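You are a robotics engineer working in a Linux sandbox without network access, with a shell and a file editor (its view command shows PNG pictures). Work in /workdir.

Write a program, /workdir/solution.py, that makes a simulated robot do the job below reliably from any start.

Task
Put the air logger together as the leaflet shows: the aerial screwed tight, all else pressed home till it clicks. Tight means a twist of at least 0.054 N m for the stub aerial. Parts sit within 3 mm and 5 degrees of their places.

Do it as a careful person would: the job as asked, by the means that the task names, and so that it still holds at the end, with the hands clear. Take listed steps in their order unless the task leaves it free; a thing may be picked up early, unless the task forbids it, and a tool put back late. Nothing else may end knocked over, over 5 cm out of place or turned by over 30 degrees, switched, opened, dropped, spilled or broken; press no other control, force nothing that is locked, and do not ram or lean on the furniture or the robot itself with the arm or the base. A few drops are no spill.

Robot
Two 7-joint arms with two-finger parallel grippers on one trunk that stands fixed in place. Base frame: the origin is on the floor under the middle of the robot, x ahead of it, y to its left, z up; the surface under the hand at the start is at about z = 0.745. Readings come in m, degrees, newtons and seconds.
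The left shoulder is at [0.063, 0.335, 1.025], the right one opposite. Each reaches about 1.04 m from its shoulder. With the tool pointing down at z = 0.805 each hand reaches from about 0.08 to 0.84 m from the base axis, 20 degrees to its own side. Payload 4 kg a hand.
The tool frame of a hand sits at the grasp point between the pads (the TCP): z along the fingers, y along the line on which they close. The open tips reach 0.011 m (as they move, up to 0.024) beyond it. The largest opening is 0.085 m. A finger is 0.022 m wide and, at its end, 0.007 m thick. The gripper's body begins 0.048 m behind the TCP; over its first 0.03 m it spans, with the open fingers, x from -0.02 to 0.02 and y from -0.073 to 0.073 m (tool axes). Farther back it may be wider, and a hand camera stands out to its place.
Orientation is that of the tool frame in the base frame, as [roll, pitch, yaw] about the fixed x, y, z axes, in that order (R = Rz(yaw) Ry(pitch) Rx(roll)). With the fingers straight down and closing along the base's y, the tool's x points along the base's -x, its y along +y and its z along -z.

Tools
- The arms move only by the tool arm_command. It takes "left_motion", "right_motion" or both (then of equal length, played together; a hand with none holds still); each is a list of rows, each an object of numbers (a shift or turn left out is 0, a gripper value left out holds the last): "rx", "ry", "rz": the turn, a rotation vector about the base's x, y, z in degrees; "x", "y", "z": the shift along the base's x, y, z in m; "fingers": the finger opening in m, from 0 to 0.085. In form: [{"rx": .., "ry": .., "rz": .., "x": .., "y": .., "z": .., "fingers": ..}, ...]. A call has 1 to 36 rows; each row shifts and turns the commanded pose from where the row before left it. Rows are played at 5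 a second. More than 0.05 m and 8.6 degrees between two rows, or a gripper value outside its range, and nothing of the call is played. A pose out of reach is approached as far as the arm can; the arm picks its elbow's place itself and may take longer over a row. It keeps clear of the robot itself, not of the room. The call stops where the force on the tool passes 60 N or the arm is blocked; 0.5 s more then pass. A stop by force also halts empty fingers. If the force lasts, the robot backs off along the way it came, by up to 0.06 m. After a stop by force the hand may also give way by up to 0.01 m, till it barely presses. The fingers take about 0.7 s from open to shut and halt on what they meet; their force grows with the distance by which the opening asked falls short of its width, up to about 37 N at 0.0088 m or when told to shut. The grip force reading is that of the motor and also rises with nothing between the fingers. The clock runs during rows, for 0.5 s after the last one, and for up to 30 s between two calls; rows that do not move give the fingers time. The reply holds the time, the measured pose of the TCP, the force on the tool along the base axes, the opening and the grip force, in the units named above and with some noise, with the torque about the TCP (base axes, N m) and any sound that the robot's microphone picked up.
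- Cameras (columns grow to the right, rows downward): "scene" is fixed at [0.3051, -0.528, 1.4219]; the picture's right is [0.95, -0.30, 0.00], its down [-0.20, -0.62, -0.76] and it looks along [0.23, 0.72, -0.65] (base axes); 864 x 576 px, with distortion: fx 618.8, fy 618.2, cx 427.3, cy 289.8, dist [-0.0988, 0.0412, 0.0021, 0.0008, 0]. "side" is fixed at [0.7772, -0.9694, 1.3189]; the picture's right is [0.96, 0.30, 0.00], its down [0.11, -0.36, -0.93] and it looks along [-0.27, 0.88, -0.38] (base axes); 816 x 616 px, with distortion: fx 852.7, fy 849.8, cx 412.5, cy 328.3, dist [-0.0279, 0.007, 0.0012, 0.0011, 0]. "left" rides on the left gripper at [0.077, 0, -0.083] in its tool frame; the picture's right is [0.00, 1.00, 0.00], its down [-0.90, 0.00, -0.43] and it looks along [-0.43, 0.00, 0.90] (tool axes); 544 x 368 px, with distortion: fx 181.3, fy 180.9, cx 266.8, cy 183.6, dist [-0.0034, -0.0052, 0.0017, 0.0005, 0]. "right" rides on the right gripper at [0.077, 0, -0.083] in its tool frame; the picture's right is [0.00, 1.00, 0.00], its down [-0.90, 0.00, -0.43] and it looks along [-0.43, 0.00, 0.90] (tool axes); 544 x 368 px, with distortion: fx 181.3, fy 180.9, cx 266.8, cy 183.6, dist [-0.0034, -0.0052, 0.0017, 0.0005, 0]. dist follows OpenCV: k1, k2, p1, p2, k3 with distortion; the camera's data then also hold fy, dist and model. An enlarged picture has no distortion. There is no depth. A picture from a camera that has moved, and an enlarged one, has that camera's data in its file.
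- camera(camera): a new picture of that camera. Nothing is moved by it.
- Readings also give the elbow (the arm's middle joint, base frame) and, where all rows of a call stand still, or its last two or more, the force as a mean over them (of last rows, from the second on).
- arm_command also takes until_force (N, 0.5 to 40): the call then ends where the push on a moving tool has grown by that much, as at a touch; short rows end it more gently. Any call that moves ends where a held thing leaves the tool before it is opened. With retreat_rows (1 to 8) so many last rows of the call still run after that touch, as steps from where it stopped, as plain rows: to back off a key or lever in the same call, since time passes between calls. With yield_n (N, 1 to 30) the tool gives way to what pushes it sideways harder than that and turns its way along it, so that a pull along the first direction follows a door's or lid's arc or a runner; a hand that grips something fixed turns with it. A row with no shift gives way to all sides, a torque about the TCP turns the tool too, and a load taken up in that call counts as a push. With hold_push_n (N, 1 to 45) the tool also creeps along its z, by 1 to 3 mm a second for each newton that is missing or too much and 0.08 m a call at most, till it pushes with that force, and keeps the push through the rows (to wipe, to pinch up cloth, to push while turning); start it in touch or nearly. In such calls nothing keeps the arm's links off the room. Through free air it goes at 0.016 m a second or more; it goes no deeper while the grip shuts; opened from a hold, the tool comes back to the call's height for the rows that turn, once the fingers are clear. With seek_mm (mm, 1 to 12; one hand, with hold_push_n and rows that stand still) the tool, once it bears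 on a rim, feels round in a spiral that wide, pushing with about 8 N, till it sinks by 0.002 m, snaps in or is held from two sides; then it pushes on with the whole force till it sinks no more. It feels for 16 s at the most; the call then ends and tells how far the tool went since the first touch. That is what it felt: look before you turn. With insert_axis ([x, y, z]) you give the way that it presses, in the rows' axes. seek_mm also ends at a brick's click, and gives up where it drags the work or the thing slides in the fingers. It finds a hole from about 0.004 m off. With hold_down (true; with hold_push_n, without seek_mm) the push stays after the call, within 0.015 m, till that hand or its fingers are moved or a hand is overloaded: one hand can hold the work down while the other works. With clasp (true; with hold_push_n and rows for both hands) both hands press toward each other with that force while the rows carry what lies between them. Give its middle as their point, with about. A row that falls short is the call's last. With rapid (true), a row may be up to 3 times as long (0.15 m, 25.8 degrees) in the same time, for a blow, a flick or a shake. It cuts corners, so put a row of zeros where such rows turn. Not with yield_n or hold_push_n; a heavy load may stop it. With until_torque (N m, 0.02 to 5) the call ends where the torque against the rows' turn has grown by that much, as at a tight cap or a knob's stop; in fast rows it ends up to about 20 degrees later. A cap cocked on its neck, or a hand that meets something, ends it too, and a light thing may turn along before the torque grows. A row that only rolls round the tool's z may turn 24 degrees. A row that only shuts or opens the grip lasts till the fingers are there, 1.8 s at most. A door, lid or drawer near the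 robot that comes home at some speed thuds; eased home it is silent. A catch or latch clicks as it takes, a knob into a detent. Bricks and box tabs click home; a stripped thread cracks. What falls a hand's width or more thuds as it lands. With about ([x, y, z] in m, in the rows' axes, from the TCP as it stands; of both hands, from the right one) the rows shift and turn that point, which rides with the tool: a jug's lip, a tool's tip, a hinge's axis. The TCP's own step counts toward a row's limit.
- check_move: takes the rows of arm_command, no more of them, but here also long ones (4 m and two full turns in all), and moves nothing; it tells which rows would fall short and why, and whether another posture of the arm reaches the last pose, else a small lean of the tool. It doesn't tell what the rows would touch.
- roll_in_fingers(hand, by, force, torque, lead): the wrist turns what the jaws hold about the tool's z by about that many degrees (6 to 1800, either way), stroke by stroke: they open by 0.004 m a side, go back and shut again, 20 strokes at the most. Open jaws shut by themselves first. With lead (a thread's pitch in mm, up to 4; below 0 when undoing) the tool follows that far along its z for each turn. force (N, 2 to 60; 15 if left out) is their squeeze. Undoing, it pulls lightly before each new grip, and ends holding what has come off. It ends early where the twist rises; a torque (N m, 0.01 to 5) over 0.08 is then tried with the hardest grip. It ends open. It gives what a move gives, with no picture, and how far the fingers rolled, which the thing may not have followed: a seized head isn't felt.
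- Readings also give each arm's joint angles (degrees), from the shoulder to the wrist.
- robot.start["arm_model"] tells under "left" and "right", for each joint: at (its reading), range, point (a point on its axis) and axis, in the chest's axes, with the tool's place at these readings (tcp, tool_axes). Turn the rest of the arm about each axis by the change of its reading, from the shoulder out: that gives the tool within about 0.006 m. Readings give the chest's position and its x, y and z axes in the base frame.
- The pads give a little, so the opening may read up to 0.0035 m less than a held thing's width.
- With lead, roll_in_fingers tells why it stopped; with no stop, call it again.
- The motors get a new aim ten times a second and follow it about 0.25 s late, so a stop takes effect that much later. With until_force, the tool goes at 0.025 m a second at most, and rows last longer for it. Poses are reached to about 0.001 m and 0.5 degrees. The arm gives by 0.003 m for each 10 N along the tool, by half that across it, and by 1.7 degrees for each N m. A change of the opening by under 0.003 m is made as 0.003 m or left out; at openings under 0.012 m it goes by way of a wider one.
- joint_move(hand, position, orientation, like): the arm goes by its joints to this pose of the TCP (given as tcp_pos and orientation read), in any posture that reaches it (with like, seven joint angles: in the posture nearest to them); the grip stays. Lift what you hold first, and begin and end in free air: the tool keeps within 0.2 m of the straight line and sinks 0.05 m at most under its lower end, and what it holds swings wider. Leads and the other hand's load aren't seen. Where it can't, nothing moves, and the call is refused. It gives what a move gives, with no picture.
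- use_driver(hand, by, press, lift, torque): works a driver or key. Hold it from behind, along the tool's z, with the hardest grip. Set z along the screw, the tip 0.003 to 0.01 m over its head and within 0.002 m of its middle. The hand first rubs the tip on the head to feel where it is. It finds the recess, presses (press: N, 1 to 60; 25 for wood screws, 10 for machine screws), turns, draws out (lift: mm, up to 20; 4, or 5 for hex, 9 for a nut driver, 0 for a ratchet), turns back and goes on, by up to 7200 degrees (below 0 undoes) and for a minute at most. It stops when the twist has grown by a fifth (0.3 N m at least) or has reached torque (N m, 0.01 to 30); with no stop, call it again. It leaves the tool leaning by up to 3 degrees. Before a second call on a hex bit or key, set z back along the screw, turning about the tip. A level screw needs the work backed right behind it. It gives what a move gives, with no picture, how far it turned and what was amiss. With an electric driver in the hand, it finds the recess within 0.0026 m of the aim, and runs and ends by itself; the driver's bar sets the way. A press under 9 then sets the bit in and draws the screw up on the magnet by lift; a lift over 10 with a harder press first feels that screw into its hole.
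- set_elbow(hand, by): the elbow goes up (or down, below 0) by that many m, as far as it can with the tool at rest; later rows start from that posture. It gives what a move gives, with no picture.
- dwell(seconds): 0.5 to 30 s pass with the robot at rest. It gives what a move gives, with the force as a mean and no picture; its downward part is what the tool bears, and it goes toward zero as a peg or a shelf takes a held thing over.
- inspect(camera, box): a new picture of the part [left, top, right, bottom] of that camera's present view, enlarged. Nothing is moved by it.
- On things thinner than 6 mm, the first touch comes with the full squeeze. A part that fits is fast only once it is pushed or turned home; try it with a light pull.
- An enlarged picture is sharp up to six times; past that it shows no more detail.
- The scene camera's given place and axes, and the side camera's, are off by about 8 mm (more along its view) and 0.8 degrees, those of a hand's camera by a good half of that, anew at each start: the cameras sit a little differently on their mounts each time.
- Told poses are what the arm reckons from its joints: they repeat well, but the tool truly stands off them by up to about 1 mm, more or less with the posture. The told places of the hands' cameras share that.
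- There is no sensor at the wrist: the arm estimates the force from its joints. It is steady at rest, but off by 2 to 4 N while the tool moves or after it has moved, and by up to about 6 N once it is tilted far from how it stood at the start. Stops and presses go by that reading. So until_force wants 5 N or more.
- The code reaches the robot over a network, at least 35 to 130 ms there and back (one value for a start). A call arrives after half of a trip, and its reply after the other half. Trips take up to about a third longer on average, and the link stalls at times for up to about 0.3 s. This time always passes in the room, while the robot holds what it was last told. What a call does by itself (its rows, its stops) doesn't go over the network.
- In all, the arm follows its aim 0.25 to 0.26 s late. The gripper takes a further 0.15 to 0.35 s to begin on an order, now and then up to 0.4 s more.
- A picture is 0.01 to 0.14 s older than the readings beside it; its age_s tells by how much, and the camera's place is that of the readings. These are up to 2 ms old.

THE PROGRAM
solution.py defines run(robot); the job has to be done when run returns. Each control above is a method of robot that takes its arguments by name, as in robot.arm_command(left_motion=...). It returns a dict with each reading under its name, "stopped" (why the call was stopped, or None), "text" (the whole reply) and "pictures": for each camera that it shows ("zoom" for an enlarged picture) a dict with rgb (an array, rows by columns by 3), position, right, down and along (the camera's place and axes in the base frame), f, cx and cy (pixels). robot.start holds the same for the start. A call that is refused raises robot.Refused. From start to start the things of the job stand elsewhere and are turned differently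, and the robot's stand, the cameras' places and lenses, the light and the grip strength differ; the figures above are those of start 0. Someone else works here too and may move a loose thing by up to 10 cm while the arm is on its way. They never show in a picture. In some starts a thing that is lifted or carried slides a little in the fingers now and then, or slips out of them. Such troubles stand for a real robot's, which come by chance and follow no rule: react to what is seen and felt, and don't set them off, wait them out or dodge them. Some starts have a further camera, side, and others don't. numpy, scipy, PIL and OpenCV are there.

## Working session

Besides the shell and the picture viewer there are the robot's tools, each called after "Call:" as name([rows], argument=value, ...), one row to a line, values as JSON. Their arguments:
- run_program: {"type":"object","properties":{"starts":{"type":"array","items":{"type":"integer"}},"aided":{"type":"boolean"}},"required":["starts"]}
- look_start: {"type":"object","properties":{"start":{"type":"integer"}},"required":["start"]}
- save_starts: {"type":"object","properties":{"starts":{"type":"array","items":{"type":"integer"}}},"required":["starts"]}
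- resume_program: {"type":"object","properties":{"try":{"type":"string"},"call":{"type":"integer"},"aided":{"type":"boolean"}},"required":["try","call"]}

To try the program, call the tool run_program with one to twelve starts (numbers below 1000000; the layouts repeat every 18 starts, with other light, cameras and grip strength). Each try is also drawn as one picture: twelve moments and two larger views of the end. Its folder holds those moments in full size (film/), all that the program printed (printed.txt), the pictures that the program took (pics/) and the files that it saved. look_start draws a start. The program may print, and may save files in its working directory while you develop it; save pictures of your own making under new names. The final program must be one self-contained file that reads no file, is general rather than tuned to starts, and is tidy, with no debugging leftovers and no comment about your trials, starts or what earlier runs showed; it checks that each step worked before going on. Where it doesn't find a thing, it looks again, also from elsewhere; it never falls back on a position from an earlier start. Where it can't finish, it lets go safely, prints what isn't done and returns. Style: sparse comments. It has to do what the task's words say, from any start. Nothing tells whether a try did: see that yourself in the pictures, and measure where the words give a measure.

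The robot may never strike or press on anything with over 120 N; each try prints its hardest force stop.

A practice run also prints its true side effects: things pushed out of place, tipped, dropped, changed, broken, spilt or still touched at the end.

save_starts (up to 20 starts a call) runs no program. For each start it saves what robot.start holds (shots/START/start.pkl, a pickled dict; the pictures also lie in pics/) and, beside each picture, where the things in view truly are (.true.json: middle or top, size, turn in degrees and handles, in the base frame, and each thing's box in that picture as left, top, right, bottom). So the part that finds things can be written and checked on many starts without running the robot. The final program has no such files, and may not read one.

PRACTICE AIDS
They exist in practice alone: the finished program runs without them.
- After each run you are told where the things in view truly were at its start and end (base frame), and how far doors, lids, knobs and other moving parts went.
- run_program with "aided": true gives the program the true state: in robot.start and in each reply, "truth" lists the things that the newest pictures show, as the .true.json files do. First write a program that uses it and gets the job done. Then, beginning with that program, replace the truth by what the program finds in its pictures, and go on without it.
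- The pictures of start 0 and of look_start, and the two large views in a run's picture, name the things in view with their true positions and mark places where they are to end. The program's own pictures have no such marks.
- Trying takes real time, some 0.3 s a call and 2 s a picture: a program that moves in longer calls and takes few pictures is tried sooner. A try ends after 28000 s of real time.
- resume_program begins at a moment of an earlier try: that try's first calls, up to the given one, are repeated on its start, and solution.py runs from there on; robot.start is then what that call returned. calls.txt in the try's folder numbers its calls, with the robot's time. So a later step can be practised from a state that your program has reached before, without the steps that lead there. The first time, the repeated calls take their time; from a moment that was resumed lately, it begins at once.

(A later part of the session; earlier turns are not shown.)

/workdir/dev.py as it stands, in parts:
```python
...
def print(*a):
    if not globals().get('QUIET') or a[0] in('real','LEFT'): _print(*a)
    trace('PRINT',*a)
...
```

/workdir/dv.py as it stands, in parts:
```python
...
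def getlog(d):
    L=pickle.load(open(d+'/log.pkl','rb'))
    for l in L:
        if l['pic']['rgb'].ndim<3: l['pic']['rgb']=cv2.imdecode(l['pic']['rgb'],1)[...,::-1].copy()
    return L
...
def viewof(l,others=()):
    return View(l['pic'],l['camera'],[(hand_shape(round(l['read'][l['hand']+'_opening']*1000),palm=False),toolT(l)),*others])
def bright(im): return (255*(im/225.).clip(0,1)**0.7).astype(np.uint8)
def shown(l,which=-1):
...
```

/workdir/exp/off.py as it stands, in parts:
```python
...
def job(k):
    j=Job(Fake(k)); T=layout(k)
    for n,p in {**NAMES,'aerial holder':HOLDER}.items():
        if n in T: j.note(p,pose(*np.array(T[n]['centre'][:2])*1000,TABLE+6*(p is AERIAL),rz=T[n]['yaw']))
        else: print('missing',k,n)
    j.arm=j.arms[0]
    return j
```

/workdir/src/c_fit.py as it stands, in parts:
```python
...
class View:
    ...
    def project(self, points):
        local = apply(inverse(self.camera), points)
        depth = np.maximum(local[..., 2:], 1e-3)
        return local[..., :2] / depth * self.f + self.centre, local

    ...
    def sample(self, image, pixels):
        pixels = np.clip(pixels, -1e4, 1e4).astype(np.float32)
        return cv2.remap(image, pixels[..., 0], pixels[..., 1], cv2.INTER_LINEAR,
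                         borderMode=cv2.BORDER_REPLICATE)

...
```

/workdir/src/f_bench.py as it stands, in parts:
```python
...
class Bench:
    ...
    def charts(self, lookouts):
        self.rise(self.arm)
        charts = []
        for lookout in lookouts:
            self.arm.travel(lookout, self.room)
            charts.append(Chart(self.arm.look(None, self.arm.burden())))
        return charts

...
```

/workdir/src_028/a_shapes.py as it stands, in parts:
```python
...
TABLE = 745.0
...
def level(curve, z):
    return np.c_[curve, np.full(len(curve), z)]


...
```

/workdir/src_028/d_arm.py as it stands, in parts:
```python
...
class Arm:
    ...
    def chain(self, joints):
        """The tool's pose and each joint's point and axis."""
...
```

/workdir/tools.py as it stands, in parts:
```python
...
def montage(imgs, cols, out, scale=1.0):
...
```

```bash
cd /workdir; ls runs/029_start6; grep -v '^  \[' runs/029_start6/trace.txt | head -60 | cut -c1-220; cat exp/chaos.py; cat exp/off.py
```

```text
calls.txt
film
film.png
log.pkl
pics
printed.txt
solution.py
trace.txt
discover base [568. 142.] 0.81 [567.75 142.66 754.75  -0.04   0.19 -91.41]
calib view 0.87 [571.41 145.19 754.43   0.35  -0.44 -91.47]
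calib view 0.83 [568.58 144.78 754.16  -0.18   0.33 -91.44]
calib view 0.79 [568.13 141.82 754.18  -0.47   0.05 -91.38]
calib view 0.8 [571.18 141.67 753.07  -0.33  -0.51 -91.46]
calib [-0.65 -4.3   7.4   0.31 -0.01  0.01] [570.11 143.4  745.    -0.    -0.   -91.45] 0.1396302707138608
discover cover [ 442. -140.] 0.92 [ 445.73 -130.71  745.      0.     -0.   -127.39]
discover aerial holder [640. -36.] 0.89 [637.31 -40.47 745.    -0.    -0.   -32.89]
discover aerial [668. 130.] 0.27 [668.26 119.07 745.     0.    -0.     0.53]
discover aerial [ 608. -128.] 0.31 [ 613.16 -135.6   745.      0.      0.      0.29]
discover aerial [456. 160.] 0.23 [468.94 182.68 745.    -0.    -0.     0.23]
discover aerial [514. -58.] 0.28 [522.86 -60.05 745.    -0.    -0.     0.38]
discover battery [598. 336.] 0.84 [599.2  334.71 745.    -0.     0.    19.43]
discover dust sensor [506. 276.] 0.85 [504.66 276.37 745.    -0.    -0.   -21.98]
discover inlet cap [ 606. -148.] 0.96 [ 604.68 -150.59  745.     -0.     -0.     -1.64]
discover display [462. 160.] 0.99 [458.02 159.07 745.     0.    -0.    64.52]
discover menu knob [668. 130.] 1.0 [666.5  125.67 745.    -0.    -0.    -1.76]
discover gas sensor [478.  84.] 0.92 [474.74  82.77 745.    -0.     0.    -2.19]
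discover aerial [514. -58.] 0.22 [520.94 -62.69 745.     0.     0.     1.21]
discover aerial [488. -38.] 0.31 [492.34 -37.46 745.     0.     0.     0.04]
discover aerial [466. 180.] 0.2 [474.73 164.59 745.    -0.     0.    -0.2 ]
discover aerial [ 600. -130.] 0.22 [ 613.78 -133.49  745.     -0.      0.     -0.61]
fallen (0.3, 113) (0.29, 113) (0.29, 113) (0.25, 3) (0.24, 3) (0.24, 86) (0.23, 2) (0.23, 2)
examine aerial [514. -58.] 0.3 [ 530.76  -76.1   779.92 -115.28   82.86   92.35] tilt 113 true-est [131.36  10.63  25.38] tilt 0
fallen (0.51, 90) (0.5, 91) (0.5, 91) (0.49, 90) (0.49, 90) (0.48, 90) (0.48, 90) (0.47, 90)
examine aerial [488. -38.] 0.51 [423.15 -98.22 774.41 -51.61  75.25  24.79] tilt 90 true-est [189.    28.29  15.79] tilt 0
fallen (0.4, 86) (0.4, 86) (0.39, 86) (0.38, 88) (0.38, 88) (0.37, 88) (0.37, 88) (0.36, 15)
examine aerial [571.37 193.38] 0.4 [599.1  222.68 749.31  63.51  74.68 -86.16] tilt 86 true-est [  41.59 -224.05   37.99] tilt 0
fallen (0.5, 90) (0.49, 90) (0.39, 92) (0.39, 92) (0.38, 30) (0.37, 90) (0.36, 103) (0.35, 106)
examine aerial [568.84  93.42] 0.5 [550.71  93.12 754.2  -69.9   69.21  71.81] tilt 90 true-est [  87.59 -172.     35.64] tilt 0
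discover aerial [ 608. -128.] 0.31 [ 615.43 -139.11  745.     -0.     -0.     -0.61]
discover aerial [512. -56.] 0.24 [497.12 -38.06 745.    -0.    -0.     0.51]
discover aerial [ 782. -280.] 0.15 [ 783.9  -292.03  745.     -0.     -0.      0.78]
discover aerial [496. -42.] 0.21 [483.69 -33.78 745.    -0.    -0.     0.39]
fallen (0.31, 97) (0.29, 98) (0.29, 99) (0.28, 99) (0.28, 99) (0.28, 96) (0.28, 96) (0.27, 96)
examine aerial [ 608. -128.] 0.31 [ 639.16 -165.76  784.75  116.78  -30.45 -101.09] tilt 97 true-est [ 36.37 127.54  10.32] tilt 0
fallen (0.3, 112) (0.26, 2) (0.24, 3) (0.23, 2) (0.22, 81) (0.22, 2) (0.22, 2) (0.22, 88)
examine aerial [512. -56.] 0.3 [ 530.14  -74.71  778.79 -121.43   53.08   83.92] tilt 112 true-est [132.62   9.36  25.6 ] tilt 0
PRINT battery: not found: aerial
discover aerial [ 608. -128.] 0.29 [ 616.13 -139.8   745.      0.      0.      0.01]
discover aerial [514. -58.] 0.27 [498.6  -39.32 745.     0.     0.     0.68]
discover aerial [490. -38.] 0.26 [492.96 -32.69 745.     0.    -0.     0.74]
discover aerial [778.  -6.] 0.31 [779.8    1.22 745.    -0.    -0.    -0.61]
discover aerial [514. -58.] 0.25 [521.13 -61.4  745.    -0.    -0.     0.59]
discover aerial [488. -38.] 0.29 [492.85 -34.06 745.    -0.    -0.     0.31]
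discover aerial [ 602. -128.] 0.27 [ 606.28 -135.57  745.      0.      0.      0.04]
discover aerial [466. 180.] 0.16 [471.46 174.16 745.     0.    -0.    -0.15]
fallen (0.28, 110) (0.26, 2) (0.26, 2) (0.26, 109) (0.25, 2) (0.25, 1) (0.25, 2) (0.24, 2)
examine aerial [514. -58.] 0.26 [517.97 -64.06 743.75   1.56  -0.33  -3.47] tilt 2 true-est [119.29  25.11   7.37] tilt 0
fallen (0.49, 91) (0.48, 90) (0.48, 90) (0.48, 90) (0.48, 91) (0.48, 90) (0.47, 90) (0.46, 90)
examine aerial [488. -38.] 0.49 [423.9  -97.38 774.84 -39.18  84.61  39.54] tilt 91 true-est [188.25  27.45  15.68] tilt 0
fallen (0.38, 85) (0.37, 88) (0.37, 88) (0.37, 90) (0.35, 86) (0.35, 91) (0.33, 87) (0.32, 90)
examine aerial [571.37 193.38] 0.38 [599.34 219.49 749.72  60.75  77.91 -90.47] tilt 85 true-est [  41.56 -220.91   37.22] tilt 0
fallen (0.48, 89) (0.48, 90) (0.41, 100) (0.4, 90) (0.39, 101) (0.39, 90) (0.38, 90) (0.33, 31)
examine aerial [568.84  93.42] 0.48 [550.78  95.64 753.37 -52.87  90.7   93.59] tilt 89 true-est [  87.57 -174.51   36.16] tilt 0
discover aerial [ 608. -128.] 0.28 [ 619.28 -130.44  745.     -0.     -0.     -2.04]
discover aerial [514. -58.] 0.2 [500.72 -37.38 745.     0.     0.     0.41]
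discover aerial [ 782. -282.] 0.17 [ 788.02 -298.81  745.     -0.      0.     -0.52]
discover aerial [498. -44.] 0.23 [493.6  -31.28 745.     0.     0.     0.02]
fallen (0.3, 98) (0.29, 99) (0.29, 96) (0.29, 98) (0.29, 99) (0.29, 99) (0.29, 96) (0.29, 97)
class Chaos: part=None; stage=None; done=set(); rng=None
def _drop(arm,toward=None):
    part=arm.held; Chaos.part=None; arm.held=None
    d=np.zeros(3) if toward is None else toward/max(norm(toward),1e-6)*0.018
    rows=[dict(x=d[0],y=d[1],z=d[2]) for _ in range(4)]; rows[0]['fingers']=(arm.opening+5)/1000
    try: arm.play(rows+[{}]*3)
    except Slipped: pass
    arm.aim=arm.tool; arm.go(pose(z=60)@arm.aim); arm.fingers(60); arm.look(None)
    t=Dev.truth.get(TRUE[part]); trace('DROPPED',part.name,Chaos.stage,t['centre'],'tilt',t['tilt'],'tool',arm.tool[:3,3])
    raise Slipped(part,'drop %s %s'%(Chaos.stage,t['tilt']))
_travel,_fit,_come=Arm.travel,Job.fit,Job.come_in
def travel(arm,goal,room,play=12):
    if Chaos.part and Chaos.stage=='carry' and arm.held:
        legs=arm.route(goal,room,play)
        if legs:
            end=legs[0][1]; s=Chaos.rng.uniform(0.05,0.85); q=arm.joints+s*(end-arm.joints)
            T,U=arm.chain(q)[0],arm.chain(q+0.1*(end-arm.joints))[0]
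            arm.call('joint_move',hand=arm.hand,position=(T[:3,3]/1000).tolist(),orientation=Rotation.from_matrix(T[:3,:3]).as_euler('xyz',degrees=True).tolist(),like=q.tolist()); arm.aim=arm.tool
            _drop(arm,(U-T)[:3,3]*[1,1,0])
    return _travel(arm,goal,room,play)
def come_in(self,part,goal):
    if Chaos.part and Chaos.stage=='base':
        _come(self,part,self.aside(goal,self.offset(part)[1]*Chaos.rng.uniform(-0.3,0.9))); _drop(self.arm)
    return _come(self,part,goal)
def fit(self,part):
    if part not in Chaos.done:
        Chaos.done.add(part); Chaos.part=part; Chaos.stage=Chaos.rng.choice(['lift','carry','base'],p=[.15,.55,.3])
        if Chaos.stage=='lift':
            self.arm.go(pose(z=Chaos.rng.uniform(0,35))@self.arm.aim); _drop(self.arm)
    return _fit(self,part)
Arm.travel,Job.fit,Job.come_in=travel,fit,come_in
def run(robot):
    job=Job(robot); Chaos.rng=np.random.default_rng(int(robot.start['pictures']['left']['rgb'].sum()))
    left=job.assemble(); job.withdraw(); print('LEFT',[p.name for p in left])
QUIET=True
import sys; sys.path.insert(0,'/workdir')
from dv import *
import json,re
class Fake:
    Refused=KeyError
    def __init__(s,k): s.start=pickle.load(open(f'/workdir/shots/{k}/start.pkl','rb'))
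def layout(k):
    T={}
    for f in glob.glob(f'/workdir/shots/{k}/**/*.true.json',recursive=True):
        d=json.load(open(f)); d=d if isinstance(d,list) else d.get('things',d)
        for x in d: T[x['name']]=x
    return T
def job(k):
    j=Job(Fake(k)); T=layout(k)
    for n,p in {**NAMES,'aerial holder':HOLDER}.items():
        if n in T: j.note(p,pose(*np.array(T[n]['centre'][:2])*1000,TABLE+6*(p is AERIAL),rz=T[n]['yaw']))
        else: print('missing',k,n)
    j.arm=j.arms[0]
    return j
```

```bash
cd /workdir; python - <<'E'
from dv import *
L=getlog('runs/029_start6')
for l in L[:22]: print(l['n'],l['who'],[round(f['score'],2) for f in l['fits']])
E
```

```text
3 ['survey', 'charts', 'look'] []
5 ['survey', 'charts', 'look'] []
7 ['survey', 'charts', 'look'] []
9 ['survey', 'charts', 'look'] []
11 ['survey', 'discover', 'look'] [0.81, 0.81, 0.81, 0.81]
13 ['calibrate', 'look', 'look'] [0.87, 0.87, 0.87, 0.87, 0.87]
15 ['calibrate', 'look', 'look'] [0.83, 0.83, 0.83, 0.83, 0.83]
17 ['calibrate', 'look', 'look'] [0.79, 0.79, 0.79, 0.79, 0.79]
19 ['calibrate', 'look', 'look'] [0.79, 0.79, 0.79, 0.79, 0.8]
22 ['survey', 'charts', 'look'] []
24 ['survey', 'charts', 'look'] []
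26 ['survey', 'charts', 'look'] []
28 ['survey', 'charts', 'look'] []
29 ['survey', 'discover', 'look'] [0.92, 0.92, 0.92, 0.75]
31 ['survey', 'discover', 'look'] [0.89, 0.89, 0.89, 0.89, 0.55]
32 ['survey', 'discover', 'look'] [0.27, 0.24, 0.16, 0.24]
33 ['survey', 'discover', 'look'] [0.26, 0.28, 0.31, 0.26]
35 ['survey', 'discover', 'look'] [0.23, 0.12, 0.14, 0.17]
37 ['survey', 'discover', 'look'] [0.17, 0.24, 0.28, 0.19]
39 ['survey', 'discover', 'look'] [0.84, 0.84, 0.84, 0.83]
40 ['survey', 'discover', 'look'] [0.85, 0.85, 0.85, 0.85]
42 ['survey', 'discover', 'look'] [0.96, 0.4, 0.23, 0.27]
```

```bash
cd /workdir; python - <<'E'
from dv import *
L=getlog('runs/029_start6')
l=[l for l in L if l['n']==31][0]
ims=[bright(l['pic']['rgb']),shown(l)]+[bright(x['pic']['rgb']) for x in L if x['n'] in (24,26)]
montage(ims,2,'pics/m.png',1.3)
E
```

```text
(no output)
```

View /workdir/pics/m.png

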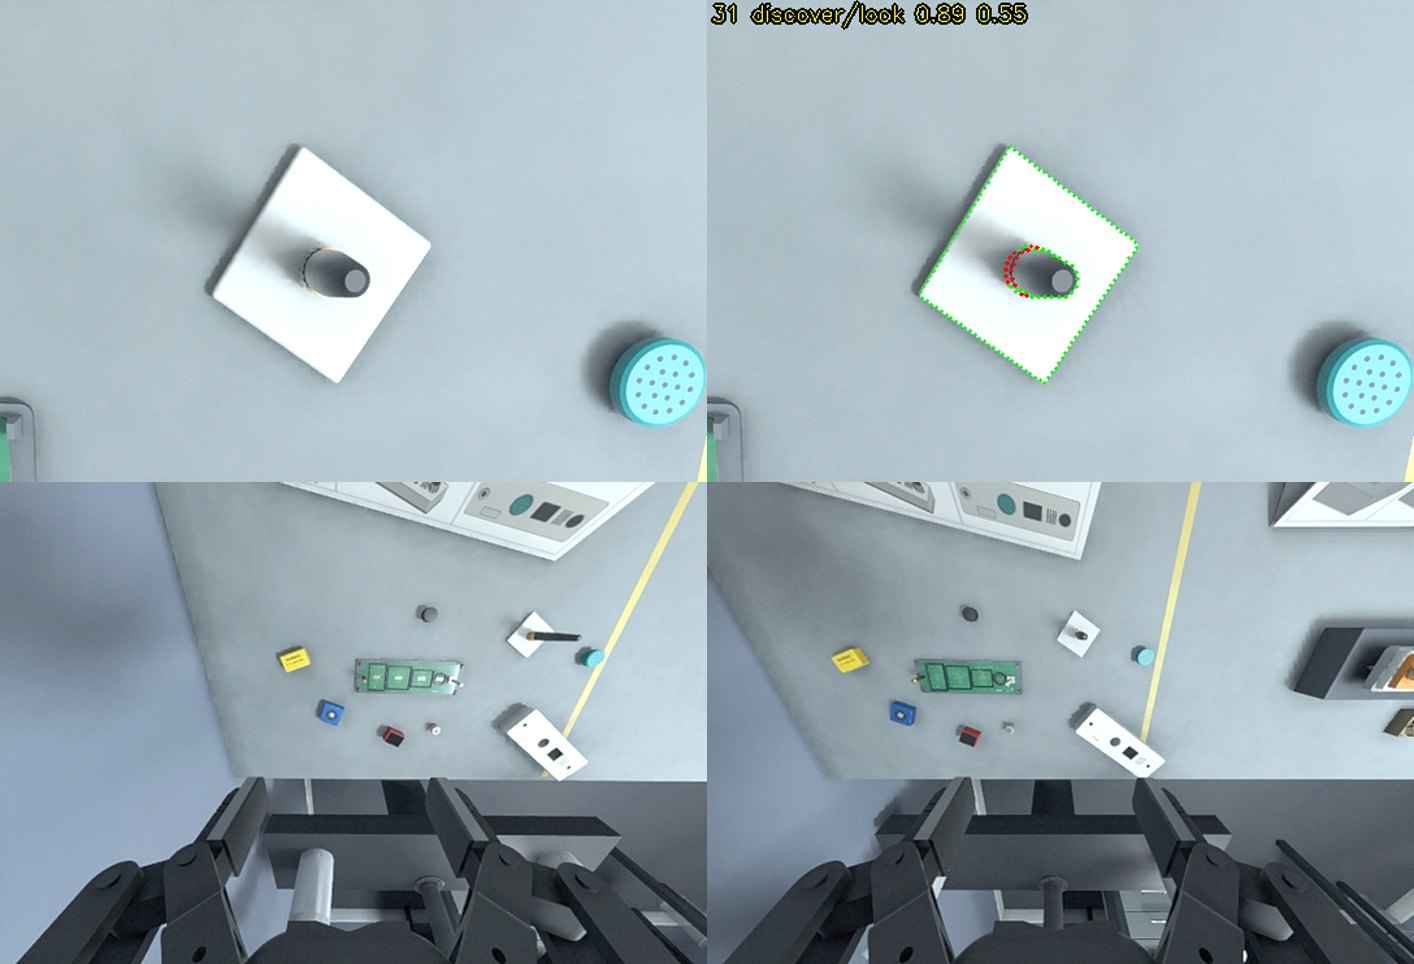

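```bash
cd /workdir; grep -n 'DROPPED\|PRINT' runs/029_start10/trace.txt | cut -c1-200; awk '/PRINT dust sensor: the dust sensor is not/{f=1} f' runs/029_start10/trace.txt | head -50 | cut -c1-230
```

```text
55:DROPPED battery base [0.515, 0.164, 0.765] tilt 0 tool [514.6 163.8 852.2]
56:PRINT battery: drop base 0
123:PRINT dust sensor: the dust sensor is not where it was
138:PRINT dust sensor: the fingers met something
162:PRINT dust sensor: the fingers met something
186:PRINT dust sensor: the fingers met something
210:PRINT dust sensor: the fingers met something
234:PRINT dust sensor: the fingers met something
258:PRINT dust sensor: the fingers met something
262:PRINT LEFT ['dust sensor', 'display', 'gas sensor', 'cover', 'inlet cap', 'menu knob', 'aerial']
263:PRINT real 673 cpu 80 pictures 117
PRINT dust sensor: the dust sensor is not where it was
  [114] 266s back_off/fingers l [570.5 375.9 795.7] [-180.0, 0.1, 40.2] o=58.0 F=[-0.9, -1.5, 1.5]    
  [115] 267s back_off/rise l [571.1 375.5 895.9] [-180.0, 0.0, 40.2] o=58.0 F=[-0.9, -1.1, -0.1]    
  [116] 269s travel/travel l [ 380.   249.8 1040. ] [-179.9, 0.0, 0.1] o=58.0 F=[0.6, -0.2, -0.7]  q=[-141   -5 -148  103   -3   73   -6] LIKE [-148.   -4. -160.  104.   -1.   72.  -12.]  
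  [118] 272s travel/travel l [ 571.   250.2 1039.9] [-179.9, 0.0, 0.0] o=58.0 F=[0.6, -1.2, 1.2]  q=[-158  -31 -151   68  -15   84    5] LIKE [-160.  -30. -160.   69.  -10.   83.   -1.]  
  [120] 274s travel/travel l [ 570.    -0.3 1039.7] [-179.8, -0.1, 0.0] o=58.0 F=[-0.2, -1.1, 0.3]  q=[-140  -46 -152   41  -19   96  -22]  
  [122] 277s travel/travel l [ 379.9    0.3 1040.2] [-179.9, -0.2, 0.1] o=58.0 F=[0.4, -1.7, -0.6]  q=[-117  -23 -150   81  -11   79  -33] LIKE [-121.  -22. -160.   82.   -7.   78.  -39.]  
  [124] 280s travel/travel l [ 570.2  249.7 1039.9] [180.0, 0.0, 0.0] o=58.0 F=[0.4, -1.8, -0.3]  q=[-158  -31 -150   68  -15   84    5] LIKE [-160.  -30. -160.   69.  -10.   83.   -1.]  
discover dust sensor [620. 446.] 1.0 [617.36 447.55 745.    -0.    -0.   -44.93]
plan left -18.097270562624523 0
  [126] 286s travel/travel l [617.7 444.5 875.2] [-179.3, 0.2, -45.2] o=58.0 F=[-2.9, -7.5, 3.9]  q=[-169  -52 -128   73  -40   73   86]  
recheck dust sensor 1.0 [616.2  448.23 745.    -0.    -0.   -44.84] [-1.3  -0.34  0.09] true-est [-0.2  -0.23 -0.05] tilt 0
  [128] 287s take/pick l [616.9 445.5 797.2] [-178.9, 0.5, -45.3] o=50.3 F=[0.4, -6.6, 3.7]    
recheck dust sensor 0.99 [616.18 448.16 745.    -0.    -0.   -44.92] [ 0.03 -0.06 -0.08] true-est [-0.18 -0.16 -0.05] tilt 0
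  [130] 289s take/pick l [616.1 445.7 792.1] [-179.1, 0.7, -45.6] o=50.0 F=[-1.7, -4.4, 0.6] {'until_force': 12}  STOP stopped in row 3 (left hand): the force on the tool changed by as much as was asked; the commanded pose now li 
PRINT dust sensor: the fingers met something
  [131] 290s back_off/fingers l [615.7 444.4 791.1] [-179.7, 0.3, -45.6] o=57.6 F=[-1.8, -6.2, -2.5]    
  [132] 291s back_off/rise l [616.  444.4 893.2] [-179.8, 0.4, -45.7] o=57.6 F=[0.8, -7.1, -3.3]    
  [133] 296s travel/travel l [ 380.1  249.8 1039.7] [179.9, 0.0, -0.1] o=58.0 F=[0.7, -1.1, 0.9]  q=[-138   -6 -145  103   -4   73   -6] LIKE [-148.   -4. -160.  104.   -1.   72.  -12.]  
  [135] 299s travel/travel l [ 569.7  250.  1039.5] [-179.9, 0.1, 0.2] o=58.0 F=[-0.6, -0.8, 0.3]  q=[-158  -31 -151   68  -14   84    4] LIKE [-160.  -30. -160.   69.  -10.   83.   -1.]  
  [137] 301s travel/travel l [ 569.7   -0.7 1039.7] [-179.8, 0.0, 0.2] o=58.0 F=[-0.1, -0.8, 0.0]  q=[-140  -46 -152   41  -20   97  -22]  
  [139] 304s travel/travel l [ 379.8   -0.3 1040.3] [179.9, -0.1, 0.3] o=58.0 F=[-0.2, -2.1, 1.8]  q=[-118  -23 -150   80  -11   79  -33] LIKE [-121.  -22. -160.   82.   -7.   78.  -39.]  
discover cover [346.  66.] 0.98 [352.73  67.16 745.     0.     0.   -96.08]
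  [142] 308s travel/travel l [ 570.2    0.2 1039.7] [179.9, 0.2, 0.1] o=58.0 F=[-0.1, -1.6, 0.3]  q=[-141  -46 -153   40  -19   97  -22]  
discover aerial holder [592.   0.] 0.95 [592.33  -1.53 745.    -0.     0.    15.29]
  [144] 311s travel/travel l [ 570.2  250.6 1039.8] [179.9, -0.2, 0.1] o=58.0 F=[0.0, -1.2, -0.4]  q=[-158  -31 -152   68  -14   84    4] LIKE [-160.  -30. -160.   69.  -10.   83.   -1.]  
discover dust sensor [620. 446.] 1.0 [617.43 447.85 745.    -0.    -0.   -44.98]
discover inlet cap [466. 108.] 0.93 [463.66 106.63 745.    -0.     0.     0.33]
discover display [636. 290.] 0.86 [637.49 297.98 745.    -0.     0.    58.89]
  [148] 315s travel/travel l [ 570.     0.1 1039.8] [-179.9, -0.2, 0.1] o=58.0 F=[-0.4, -1.6, 1.3]  q=[-140  -46 -153   41  -19   96  -22]  
discover menu knob [506.  38.] 1.0 [503.11  31.97 745.     0.     0.    -1.8 ]
  [150] 319s travel/travel l [ 379.7  249.5 1039.9] [-179.8, -0.1, 0.0] o=58.0 F=[0.3, -0.4, -0.7]  q=[-138   -6 -146  103   -3   73   -6] LIKE [-148.   -4. -160.  104.   -1.   72.  -12.]  
discover gas sensor [366. 264.] 0.86 [358.26 268.77 745.    -0.     0.    -0.66]
plan left -18.09472833840932 0
  [152] 325s travel/travel l [617.8 444.5 875.3] [-179.2, 0.3, -45.1] o=58.0 F=[-2.3, -6.9, 2.5]  q=[-169  -52 -128   73  -40   72   86]  
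recheck dust sensor 1.0 [616.02 448.19 745.    -0.    -0.   -44.89] [-1.23 -0.75  0.09] true-est [-0.02 -0.19 -0.05] tilt 0
  [154] 327s take/pick l [617.1 445.3 796.5] [-179.5, 0.5, -45.8] o=50.3 F=[1.2, -6.1, 3.5]    
recheck dust sensor 0.99 [616.22 448.17 745.    -0.    -0.   -44.86] [0.15 0.12 0.03] true-est [-0.22 -0.17 -0.05] tilt 0
  [156] 329s take/pick l [617.1 445.6 775.8] [-179.0, 0.6, -45.6] o=50.0 F=[-1.7, -2.8, 0.0] {'until_force': 12}  STOP stopped in row 6 (left hand): the force on the tool changed by as much as was asked; the commanded pose now li 
PRINT dust sensor: the fingers met something
  [157] 330s back_off/fingers l [617.2 445.3 776. ] [-179.1, 0.6, -45.6] o=58.0 F=[-1.5, -2.0, -0.4]    
  [158] 331s back_off/rise l [617.  445.3 896.3] [-179.0, 0.6, -45.5] o=58.0 F=[-0.6, -2.9, 1.2]    
  [159] 337s travel/travel l [ 379.5  249.6 1039.8] [180.0, 0.0, 0.2] o=58.0 F=[1.0, 0.3, -0.1]  q=[-138   -6 -145  103   -3   73   -6] LIKE [-148.   -4. -160.  104.   -1.   72.  -12.]  
  [161] 339s travel/travel l [ 570.   249.8 1039.4] [-179.7, 0.0, 0.1] o=58.0 F=[-2.1, -0.3, 0.5]  q=[-158  -31 -151   68  -15   84    4] LIKE [-160.  -30. -160.   69.  -10.   83.   -1.]  
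  [163] 342s travel/travel l [ 570.    0. 1040.] [-179.9, 0.0, 0.1] o=58.0 F=[0.0, -0.5, 0.5]  q=[-140  -46 -152   41  -20   97  -22]  
  [165] 344s travel/travel l [ 379.7   -0.  1040.3] [-179.9, -0.2, 0.1] o=58.0 F=[-0.3, -2.6, 0.8]  q=[-118  -23 -151   80  -11   79  -33] LIKE [-121.  -22. -160.   82.   -7.   78.  -39.]  
discover cover [346.  66.] 0.97 [352.58  67.56 745.    -0.     0.   -96.07]
  [168] 349s travel/travel l [ 569.8   -0.2 1039.7] [-179.7, 0.0, 0.0] o=58.0 F=[-0.2, -2.1, 1.5]  q=[-140  -46 -153   41  -19   97  -22]  
discover aerial holder [590.   0.] 0.96 [592.47  -1.44 745.    -0.     0.    15.29]
  [170] 352s travel/travel l [ 569.8  249.9 1039.9] [180.0, -0.1, 0.3] o=58.0 F=[0.1, -2.0, 0.4]  q=[-158  -31 -152   68  -14   84    4] LIKE [-160.  -30. -160.   69.  -10.   83.   -1.]  
```

```bash
cd /workdir; awk '/DROPPED inlet cap/{f=1} f' runs/029_start8/trace.txt | head -60 | cut -c1-260
```

```text
DROPPED inlet cap carry [0.562, 0.269, 0.753] tilt 180 tool [517.1 206.6 893. ]
PRINT inlet cap: drop carry 180
  [332] 699s back_off/fingers l [517.1 206.6 893. ] [179.9, 0.3, 127.6] o=68.1 F=[0.1, -0.4, 0.6]    
  [333] 713s travel/travel l [494.6 179.6 909.7] [-179.8, 0.0, -130.7] o=68.1 F=[0.4, 0.5, 0.7]  q=[ 30  28  17  96 -10  56 121]  
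  [335] 719s travel/travel l [551.4 197.1 910. ] [179.8, 0.1, -15.7] o=68.1 F=[-1.1, -0.6, 0.7]  q=[ 28  35  22  86 -14  62  12]  
  [337] 726s travel/travel l [511.7 241.  909.9] [180.0, 0.0, 99.3] o=68.1 F=[1.1, -0.9, 1.5]  q=[ 25  29  21  96 -12  57 -99]  
fallen (0.34, 164) (0.34, 164) (0.34, 164) (0.31, 94) (0.31, 93) (0.3, 93) (0.3, 158) (0.29, 87)
examine inlet cap [517.1 206.6] 0.34 [506.34 192.49 781.45  -5.05 166.95  14.07] tilt 164 true-est [ 53.98  75.12 -20.7 ] tilt 180
  [339] 761s travel/travel l [ 380.3  249.7 1039.9] [179.7, -0.2, 0.3] o=68.1 F=[0.5, -0.8, 0.2]  q=[ 30   4  17 104  -1  72 -12]  
  [341] 764s travel/travel l [ 570.6  250.1 1039.5] [-180.0, 0.3, 0.3] o=68.1 F=[-1.1, 0.3, 2.7]  q=[19 30 18 69 -9 83 -2]  
  [343] 766s travel/travel l [ 570.    -0.8 1039.9] [-180.0, 0.2, 0.2] o=68.1 F=[1.3, -0.4, 1.3]  q=[ 40  45  20  42 -14  96 -26]  
  [345] 769s travel/travel l [ 380.3   -0.  1040.4] [-179.8, -0.1, 0.2] o=68.1 F=[1.4, -0.1, 1.3]  q=[ 60  22  21  82  -8  78 -39]  
  [347] 778s travel/travel l [543.4 237.9 909.7] [179.9, -0.3, -122.5] o=68.1 F=[-0.2, -1.2, 0.9]  q=[ 24  33  21  90 -13  60 123]  
  [349] 785s travel/travel l [596.6 263.7 909.9] [179.9, 0.2, -7.7] o=68.1 F=[-0.6, -1.2, 1.6]  q=[ 19  39  22  78 -15  66  12]  
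  [351] 792s travel/travel l [551.8 301.9 910.2] [179.9, 0.1, 107.4] o=68.1 F=[0.5, -0.8, 1.0]  q=[ 16  33  21  90 -13  60 -99]  
fallen (0.64, 179) (0.64, 179) (0.64, 179) (0.64, 180) (0.64, 179) (0.64, 180) (0.64, 180) (0.64, 179)
examine inlet cap [562. 268.] 0.64 [561.18 268.88 760.91  22.62 178.45   0.76] tilt 179 true-est [0.8  0.05 0.14] tilt 180
  [353] 833s travel/travel l [527.3 298.8 875.8] [159.7, -42.1, -44.8] o=68.1 F=[0.8, -0.3, -1.5]  q=[-13  40  16 107 -63  67 124] LIKE [-16.  42.  20. 109. -70.  70. 149.] STOP stopped (left hand): the arm was blocked; the commanded pose is now the measured o
PRINT inlet cap: the arm met something
  [354] 834s back_off/fingers l [527.1 298.  876.1] [159.7, -42.2, -45.0] o=75.9 F=[1.0, 0.3, -1.3]    {'hardest press of base, trunk or arm so far': '41 N', 'stops so far': 1}
  [355] 835s back_off/rise l [526.3 296.8 892.7] [159.4, -42.1, -44.8] o=75.9 F=[2.0, -1.2, -2.2]    {'hardest press of base, trunk or arm so far': '41 N', 'stops so far': 1}
  [356] 838s travel/travel l [532.1 294.5 893.8] [167.4, -46.6, -54.7] o=75.9 F=[1.4, -1.0, -0.4]  q=[-14  38  16 107 -65  68 132] LIKE [-16.  42.  20. 109. -70.  70. 149.] STOP stopped (left hand): the arm was blocked; the commanded pose is now the measured o
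PRINT inlet cap: the arm met something
  [357] 839s back_off/fingers l [532.2 294.2 893.8] [167.7, -46.7, -55.1] o=84.0 F=[0.9, -1.2, -1.0]    {'hardest press of base, trunk or arm so far': '42 N', 'stops so far': 2}
  [358] 842s travel/travel l [532.6 292.7 891.5] [169.3, -47.7, -57.4] o=84.0 F=[1.7, -0.1, 1.3]  q=[-14  39  16 107 -65  68 134] LIKE [-16.  42.  20. 109. -70.  70. 150.] STOP stopped (left hand): the arm was blocked (forearm on something outside); the comman
PRINT inlet cap: the arm met something
  [359] 843s back_off/fingers l [533.1 293.  891.6] [169.4, -47.7, -57.4] o=84.0 F=[2.2, -0.6, -0.3]    {'hardest press of base, trunk or arm so far': '42 N', 'stops so far': 3}
  [360] 845s travel/travel l [535.2 291.9 891.6] [173.0, -49.1, -61.5] o=84.0 F=[2.1, 0.4, -1.1]  q=[-15  39  15 108 -66  68 138] LIKE [-16.  42.  20. 109. -70.  70. 150.] STOP stopped (left hand): the arm was blocked (forearm on something outside); the comman
PRINT inlet cap: the arm met something
  [361] 846s back_off/fingers l [535.1 292.  891.5] [173.0, -49.0, -61.5] o=84.0 F=[2.2, 0.5, -1.1]    {'hardest press of base, trunk or arm so far': '42 N', 'stops so far': 4}
  [362] 849s travel/travel l [536.7 292.4 888.6] [176.3, -49.6, -65.3] o=84.0 F=[1.4, -0.8, -0.6]  q=[-15  40  15 108 -67  68 142] STOP stopped (left hand): the arm was blocked (forearm on something outside); the commanded pose is now the measure {'hardest pre
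PRINT inlet cap: the arm met something
  [363] 850s back_off/fingers l [536.7 292.5 888.5] [176.2, -49.6, -65.3] o=84.0 F=[1.4, -0.8, -0.6]    {'hardest press of base, trunk or arm so far': '42 N', 'stops so far': 5}
  [364] 850s back_off/rise l [537.4 292.2 894.1] [176.3, -49.5, -65.4] o=84.0 F=[1.6, -1.2, -1.4]    {'hardest press of base, trunk or arm so far': '42 N', 'stops so far': 5}
  [365] 853s travel/travel l [538.4 293.  891. ] [178.5, -49.7, -67.9] o=84.0 F=[0.8, -1.7, -0.3]  q=[-15  39  15 108 -67  68 143] STOP stopped (left hand): the arm was blocked; the commanded pose is now the measured one {'hardest press of base, trunk or arm s
PRINT inlet cap: the arm met something
  [366] 854s back_off/fingers l [538.2 292.8 891. ] [178.5, -49.7, -68.0] o=84.0 F=[0.7, -1.0, -0.3]    {'hardest press of base, trunk or arm so far': '42 N', 'stops so far': 6}
  [367] 855s withdraw/rise l [538.1 292.2 899.6] [178.6, -49.6, -67.8] o=84.0 F=[1.9, -0.6, 0.2]   STOP stopped in row 2 (left hand): the arm was blocked; the commanded pose is now the measured one {'hardest press of base, trunk or arm so far': '42 N', 'stops 
PRINT LEFT ['inlet cap', 'menu knob', 'aerial']
PRINT real 1356 cpu 275 pictures 126
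```

```bash
cd /workdir; python - <<'E'
from dv import *
import glob
a=sorted(glob.glob('runs/029_start8/film/*')); b=sorted(glob.glob('runs/029_start10/film/*'))
print(a,b)
ims=[cv2.imread(x)[...,::-1] for x in a[-2:]+b[-2:]]
montage(ims,2,'pics/m.png',0.9)
E
python - <<'E'
import sys; sys.path.insert(0,'/workdir/exp')
from off import *
j=job(10); a=j.arms[0]; print(a.range)
for q in ([-169,-52,-128,73,-40,73,86],[-13,40,16,107,-63,67,124]):
    T,P,_=a.chain(q); print(T[:3,3]); print(P)
E
```

```text
['runs/029_start8/film/00_0s.png', 'runs/029_start8/film/01_27s.png', 'runs/029_start8/film/02_67s.png', 'runs/029_start8/film/03_94s.png', 'runs/029_start8/film/04_125s.png', 'runs/029_start8/film/05_196s.png', 'runs/029_start8/film/06_232s.png', 'runs/029_start8/film/07_298s.png', 'runs/029_start8/film/08_403s.png', 'runs/029_start8/film/09_533s.png', 'runs/029_start8/film/10_666s.png', 'runs/029_start8/film/11_855s.png'] ['runs/029_start10/film/00_0s.png', 'runs/029_start10/film/01_19s.png', 'runs/029_start10/film/02_52s.png', 'runs/029_start10/film/03_81s.png', 'runs/029_start10/film/04_108s.png', 'runs/029_start10/film/05_133s.png', 'runs/029_start10/film/06_189s.png', 'runs/029_start10/film/07_245s.png', 'runs/029_start10/film/08_287s.png', 'runs/029_start10/film/09_366s.png', 'runs/029_start10/film/10_430s.png', 'runs/029_start10/film/11_495s.png']
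[[-175.  175.]
 [-126.  126.]
 [-175.  175.]
 [   2.  145.]
 [-175.  175.]
 [-117.  117.]
 [-175.  175.]]
[616.98 446.38 877.31]
[[  59.9   330.1   896.6 ]
 [  58.89  324.8  1025.  ]
 [ 220.47  286.93 1154.53]
 [ 385.46  250.89 1280.  ]
 [ 538.98  377.08 1216.87]
 [ 615.91  443.27 1186.79]
 [ 616.55  444.87 1019.4 ]]
[524.53 293.41 874.13]
[[  59.9   330.1   896.6 ]
 [  58.67  335.35 1025.  ]
 [ 189.01  371.97 1186.21]
 [ 323.44  396.69 1346.15]
 [ 418.59  468.81 1175.2 ]
 [ 465.72  508.25 1089.02]
 [ 497.61  392.03  972.83]]
```

View /workdir/pics/m.png

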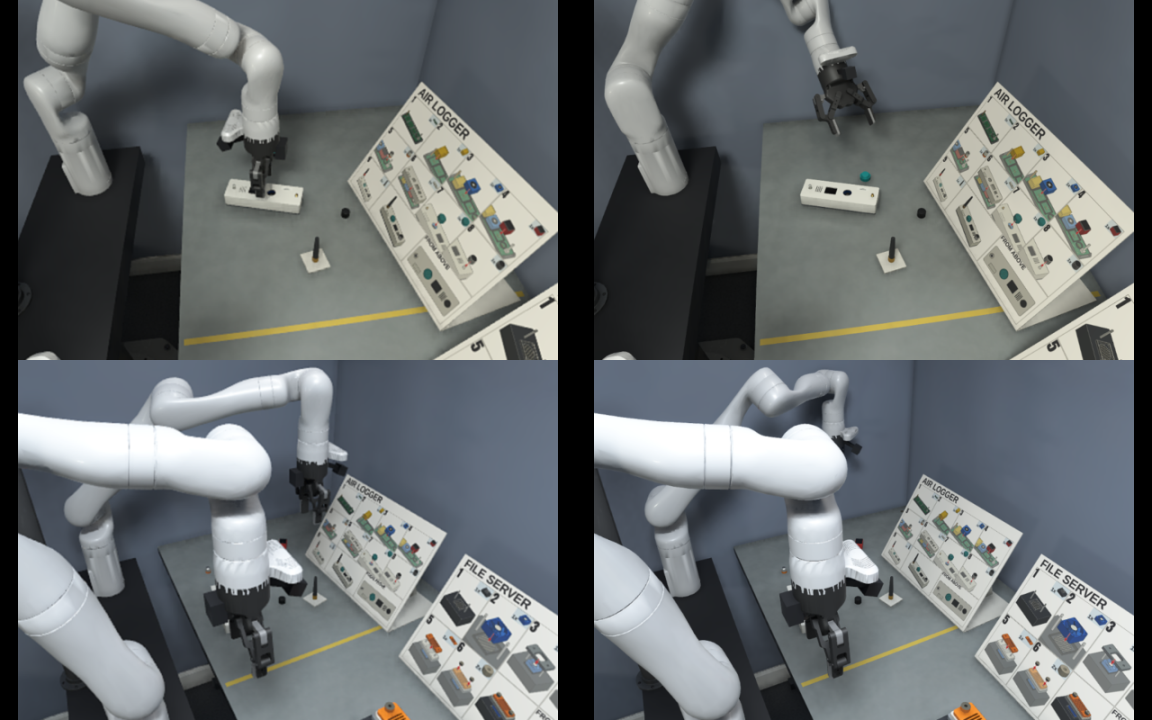

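```bash
cd /workdir; ls runs | tr '\n' ' '; cat > exp/t25.py <<'E'
import sys; sys.path.insert(0,'/workdir')
from dv import *
ims=[]
for d in sorted(glob.glob('runs/029_*')+glob.glob('runs/027_*')):
    L=getlog(d); C=[l for l in L if 'charts' in l['who']][4:6]
    row=[]
    for l in C:
        v=viewof(l); G=level(np.mgrid[250:750:2,380:700:2].reshape(2,-1).T,TABLE).reshape(250,-1,3)
        im=bright(v.sample(v.rgb,v.project(G)[0]))[::-1,::-1].copy()
        for y in (400,500,600): cv2.line(im,((700-y)//2,0),((700-y)//2,8),(255,0,0),1)
        row.append(im)
    im=np.hstack(row); cv2.putText(im,d[5:],(3,26),0,0.5,(255,255,0),1); ims.append(im)
montage(ims,4,'pics/m.png',1.1)
E
python exp/t25.py
```

```text
002_start0 003_start0 004_start0 005_start0 006_start0 007_start0 008_start0 009_start1 009_start10 009_start11 009_start12 009_start2 009_start3 009_start4 009_start5 009_start6 009_start7 009_start8 009_start9 010_start0 010_start13 010_start14 010_start15 010_start16 010_start17 011_start3 012_start3 013_start3 014_start3 015_start3 016_start3 017_start3 018_start0 018_start1 018_start2 019_start2 019_start4 019_start6 019_start7 020_start0 020_start1 021_start4 021_start6 022_start6 023_start6 024_start4 024_start5 024_start8 024_start9 025_start10 025_start11 025_start12 025_start13 025_start3 025_start6 026_start0 026_start1 026_start14 026_start15 026_start16 026_start17 026_start2 026_start7 027_start18 027_start19 027_start20 027_start25 027_start32 027_start33 027_start34 027_start35 028_start0 028_start1 028_start14 028_start15 028_start3 028_start34 028_start5 028_start7 029_start0 029_start10 029_start4 029_start5 029_start6 029_start7 029_start8 029_start9 Traceback (most recent call last):
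  File "/workdir/exp/t25.py", line 12, in <module>
    im=np.hstack(row); cv2.putText(im,d[5:],(3,26),0,0.5,(255,255,0),1); ims.append(im)
    return _nx.concatenate(arrs, 1, dtype=dtype, casting=casting)
           ~~~~~~~~~~~~~~~^^^^^^^^^^^^^^^^^^^^^^^^^^^^^^^^^^^^^^^
ValueError: need at least one array to concatenate
```

View /workdir/pics/m.png

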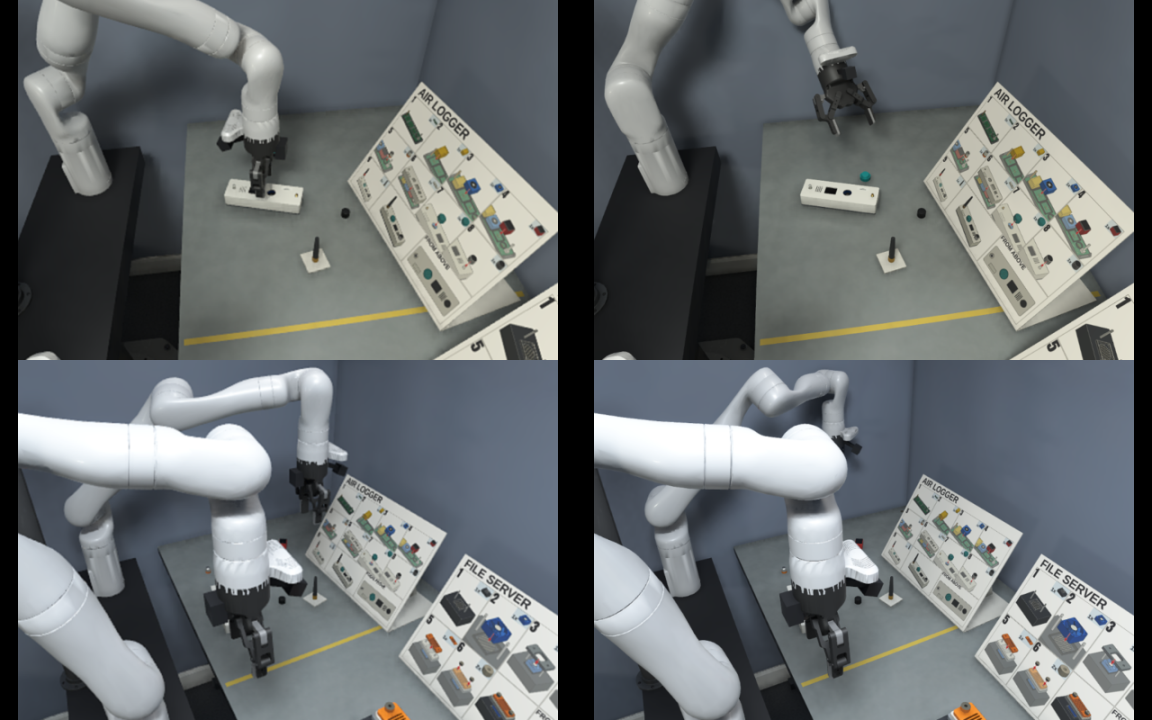

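```bash
cd /workdir; cat > exp/t25.py <<'E'
import sys; sys.path.insert(0,'/workdir')
from dv import *
ims=[]; keep={}
for d in sorted(glob.glob('runs/02[4-9]_*')):
    try: L=getlog(d)
    except Exception as e: print(d,e); continue
    keep[d]=L[:4]
    if not d.startswith(('runs/027','runs/029','runs/025')): continue
    row=[]
    for l in L[:2]:
        v=viewof(l); G=level(np.mgrid[250:750:2,380:700:2].reshape(2,-1).T,TABLE).reshape(250,-1,3)
        im=bright(v.sample(v.rgb,v.project(G)[0]))[::-1,::-1].copy()
        for y in (400,500,600): cv2.line(im,((700-y)//2,0),((700-y)//2,8),(255,0,0),1)
        row.append(im)
    im=np.hstack(row); cv2.putText(im,d[5:],(3,26),0,0.5,(255,255,0),1); ims.append(im)
pickle.dump(keep,open('exp/charts.pkl','wb'))
montage(ims,5,'pics/m.png',0.95)
E
python exp/t25.py
```

```text
(no output)
```

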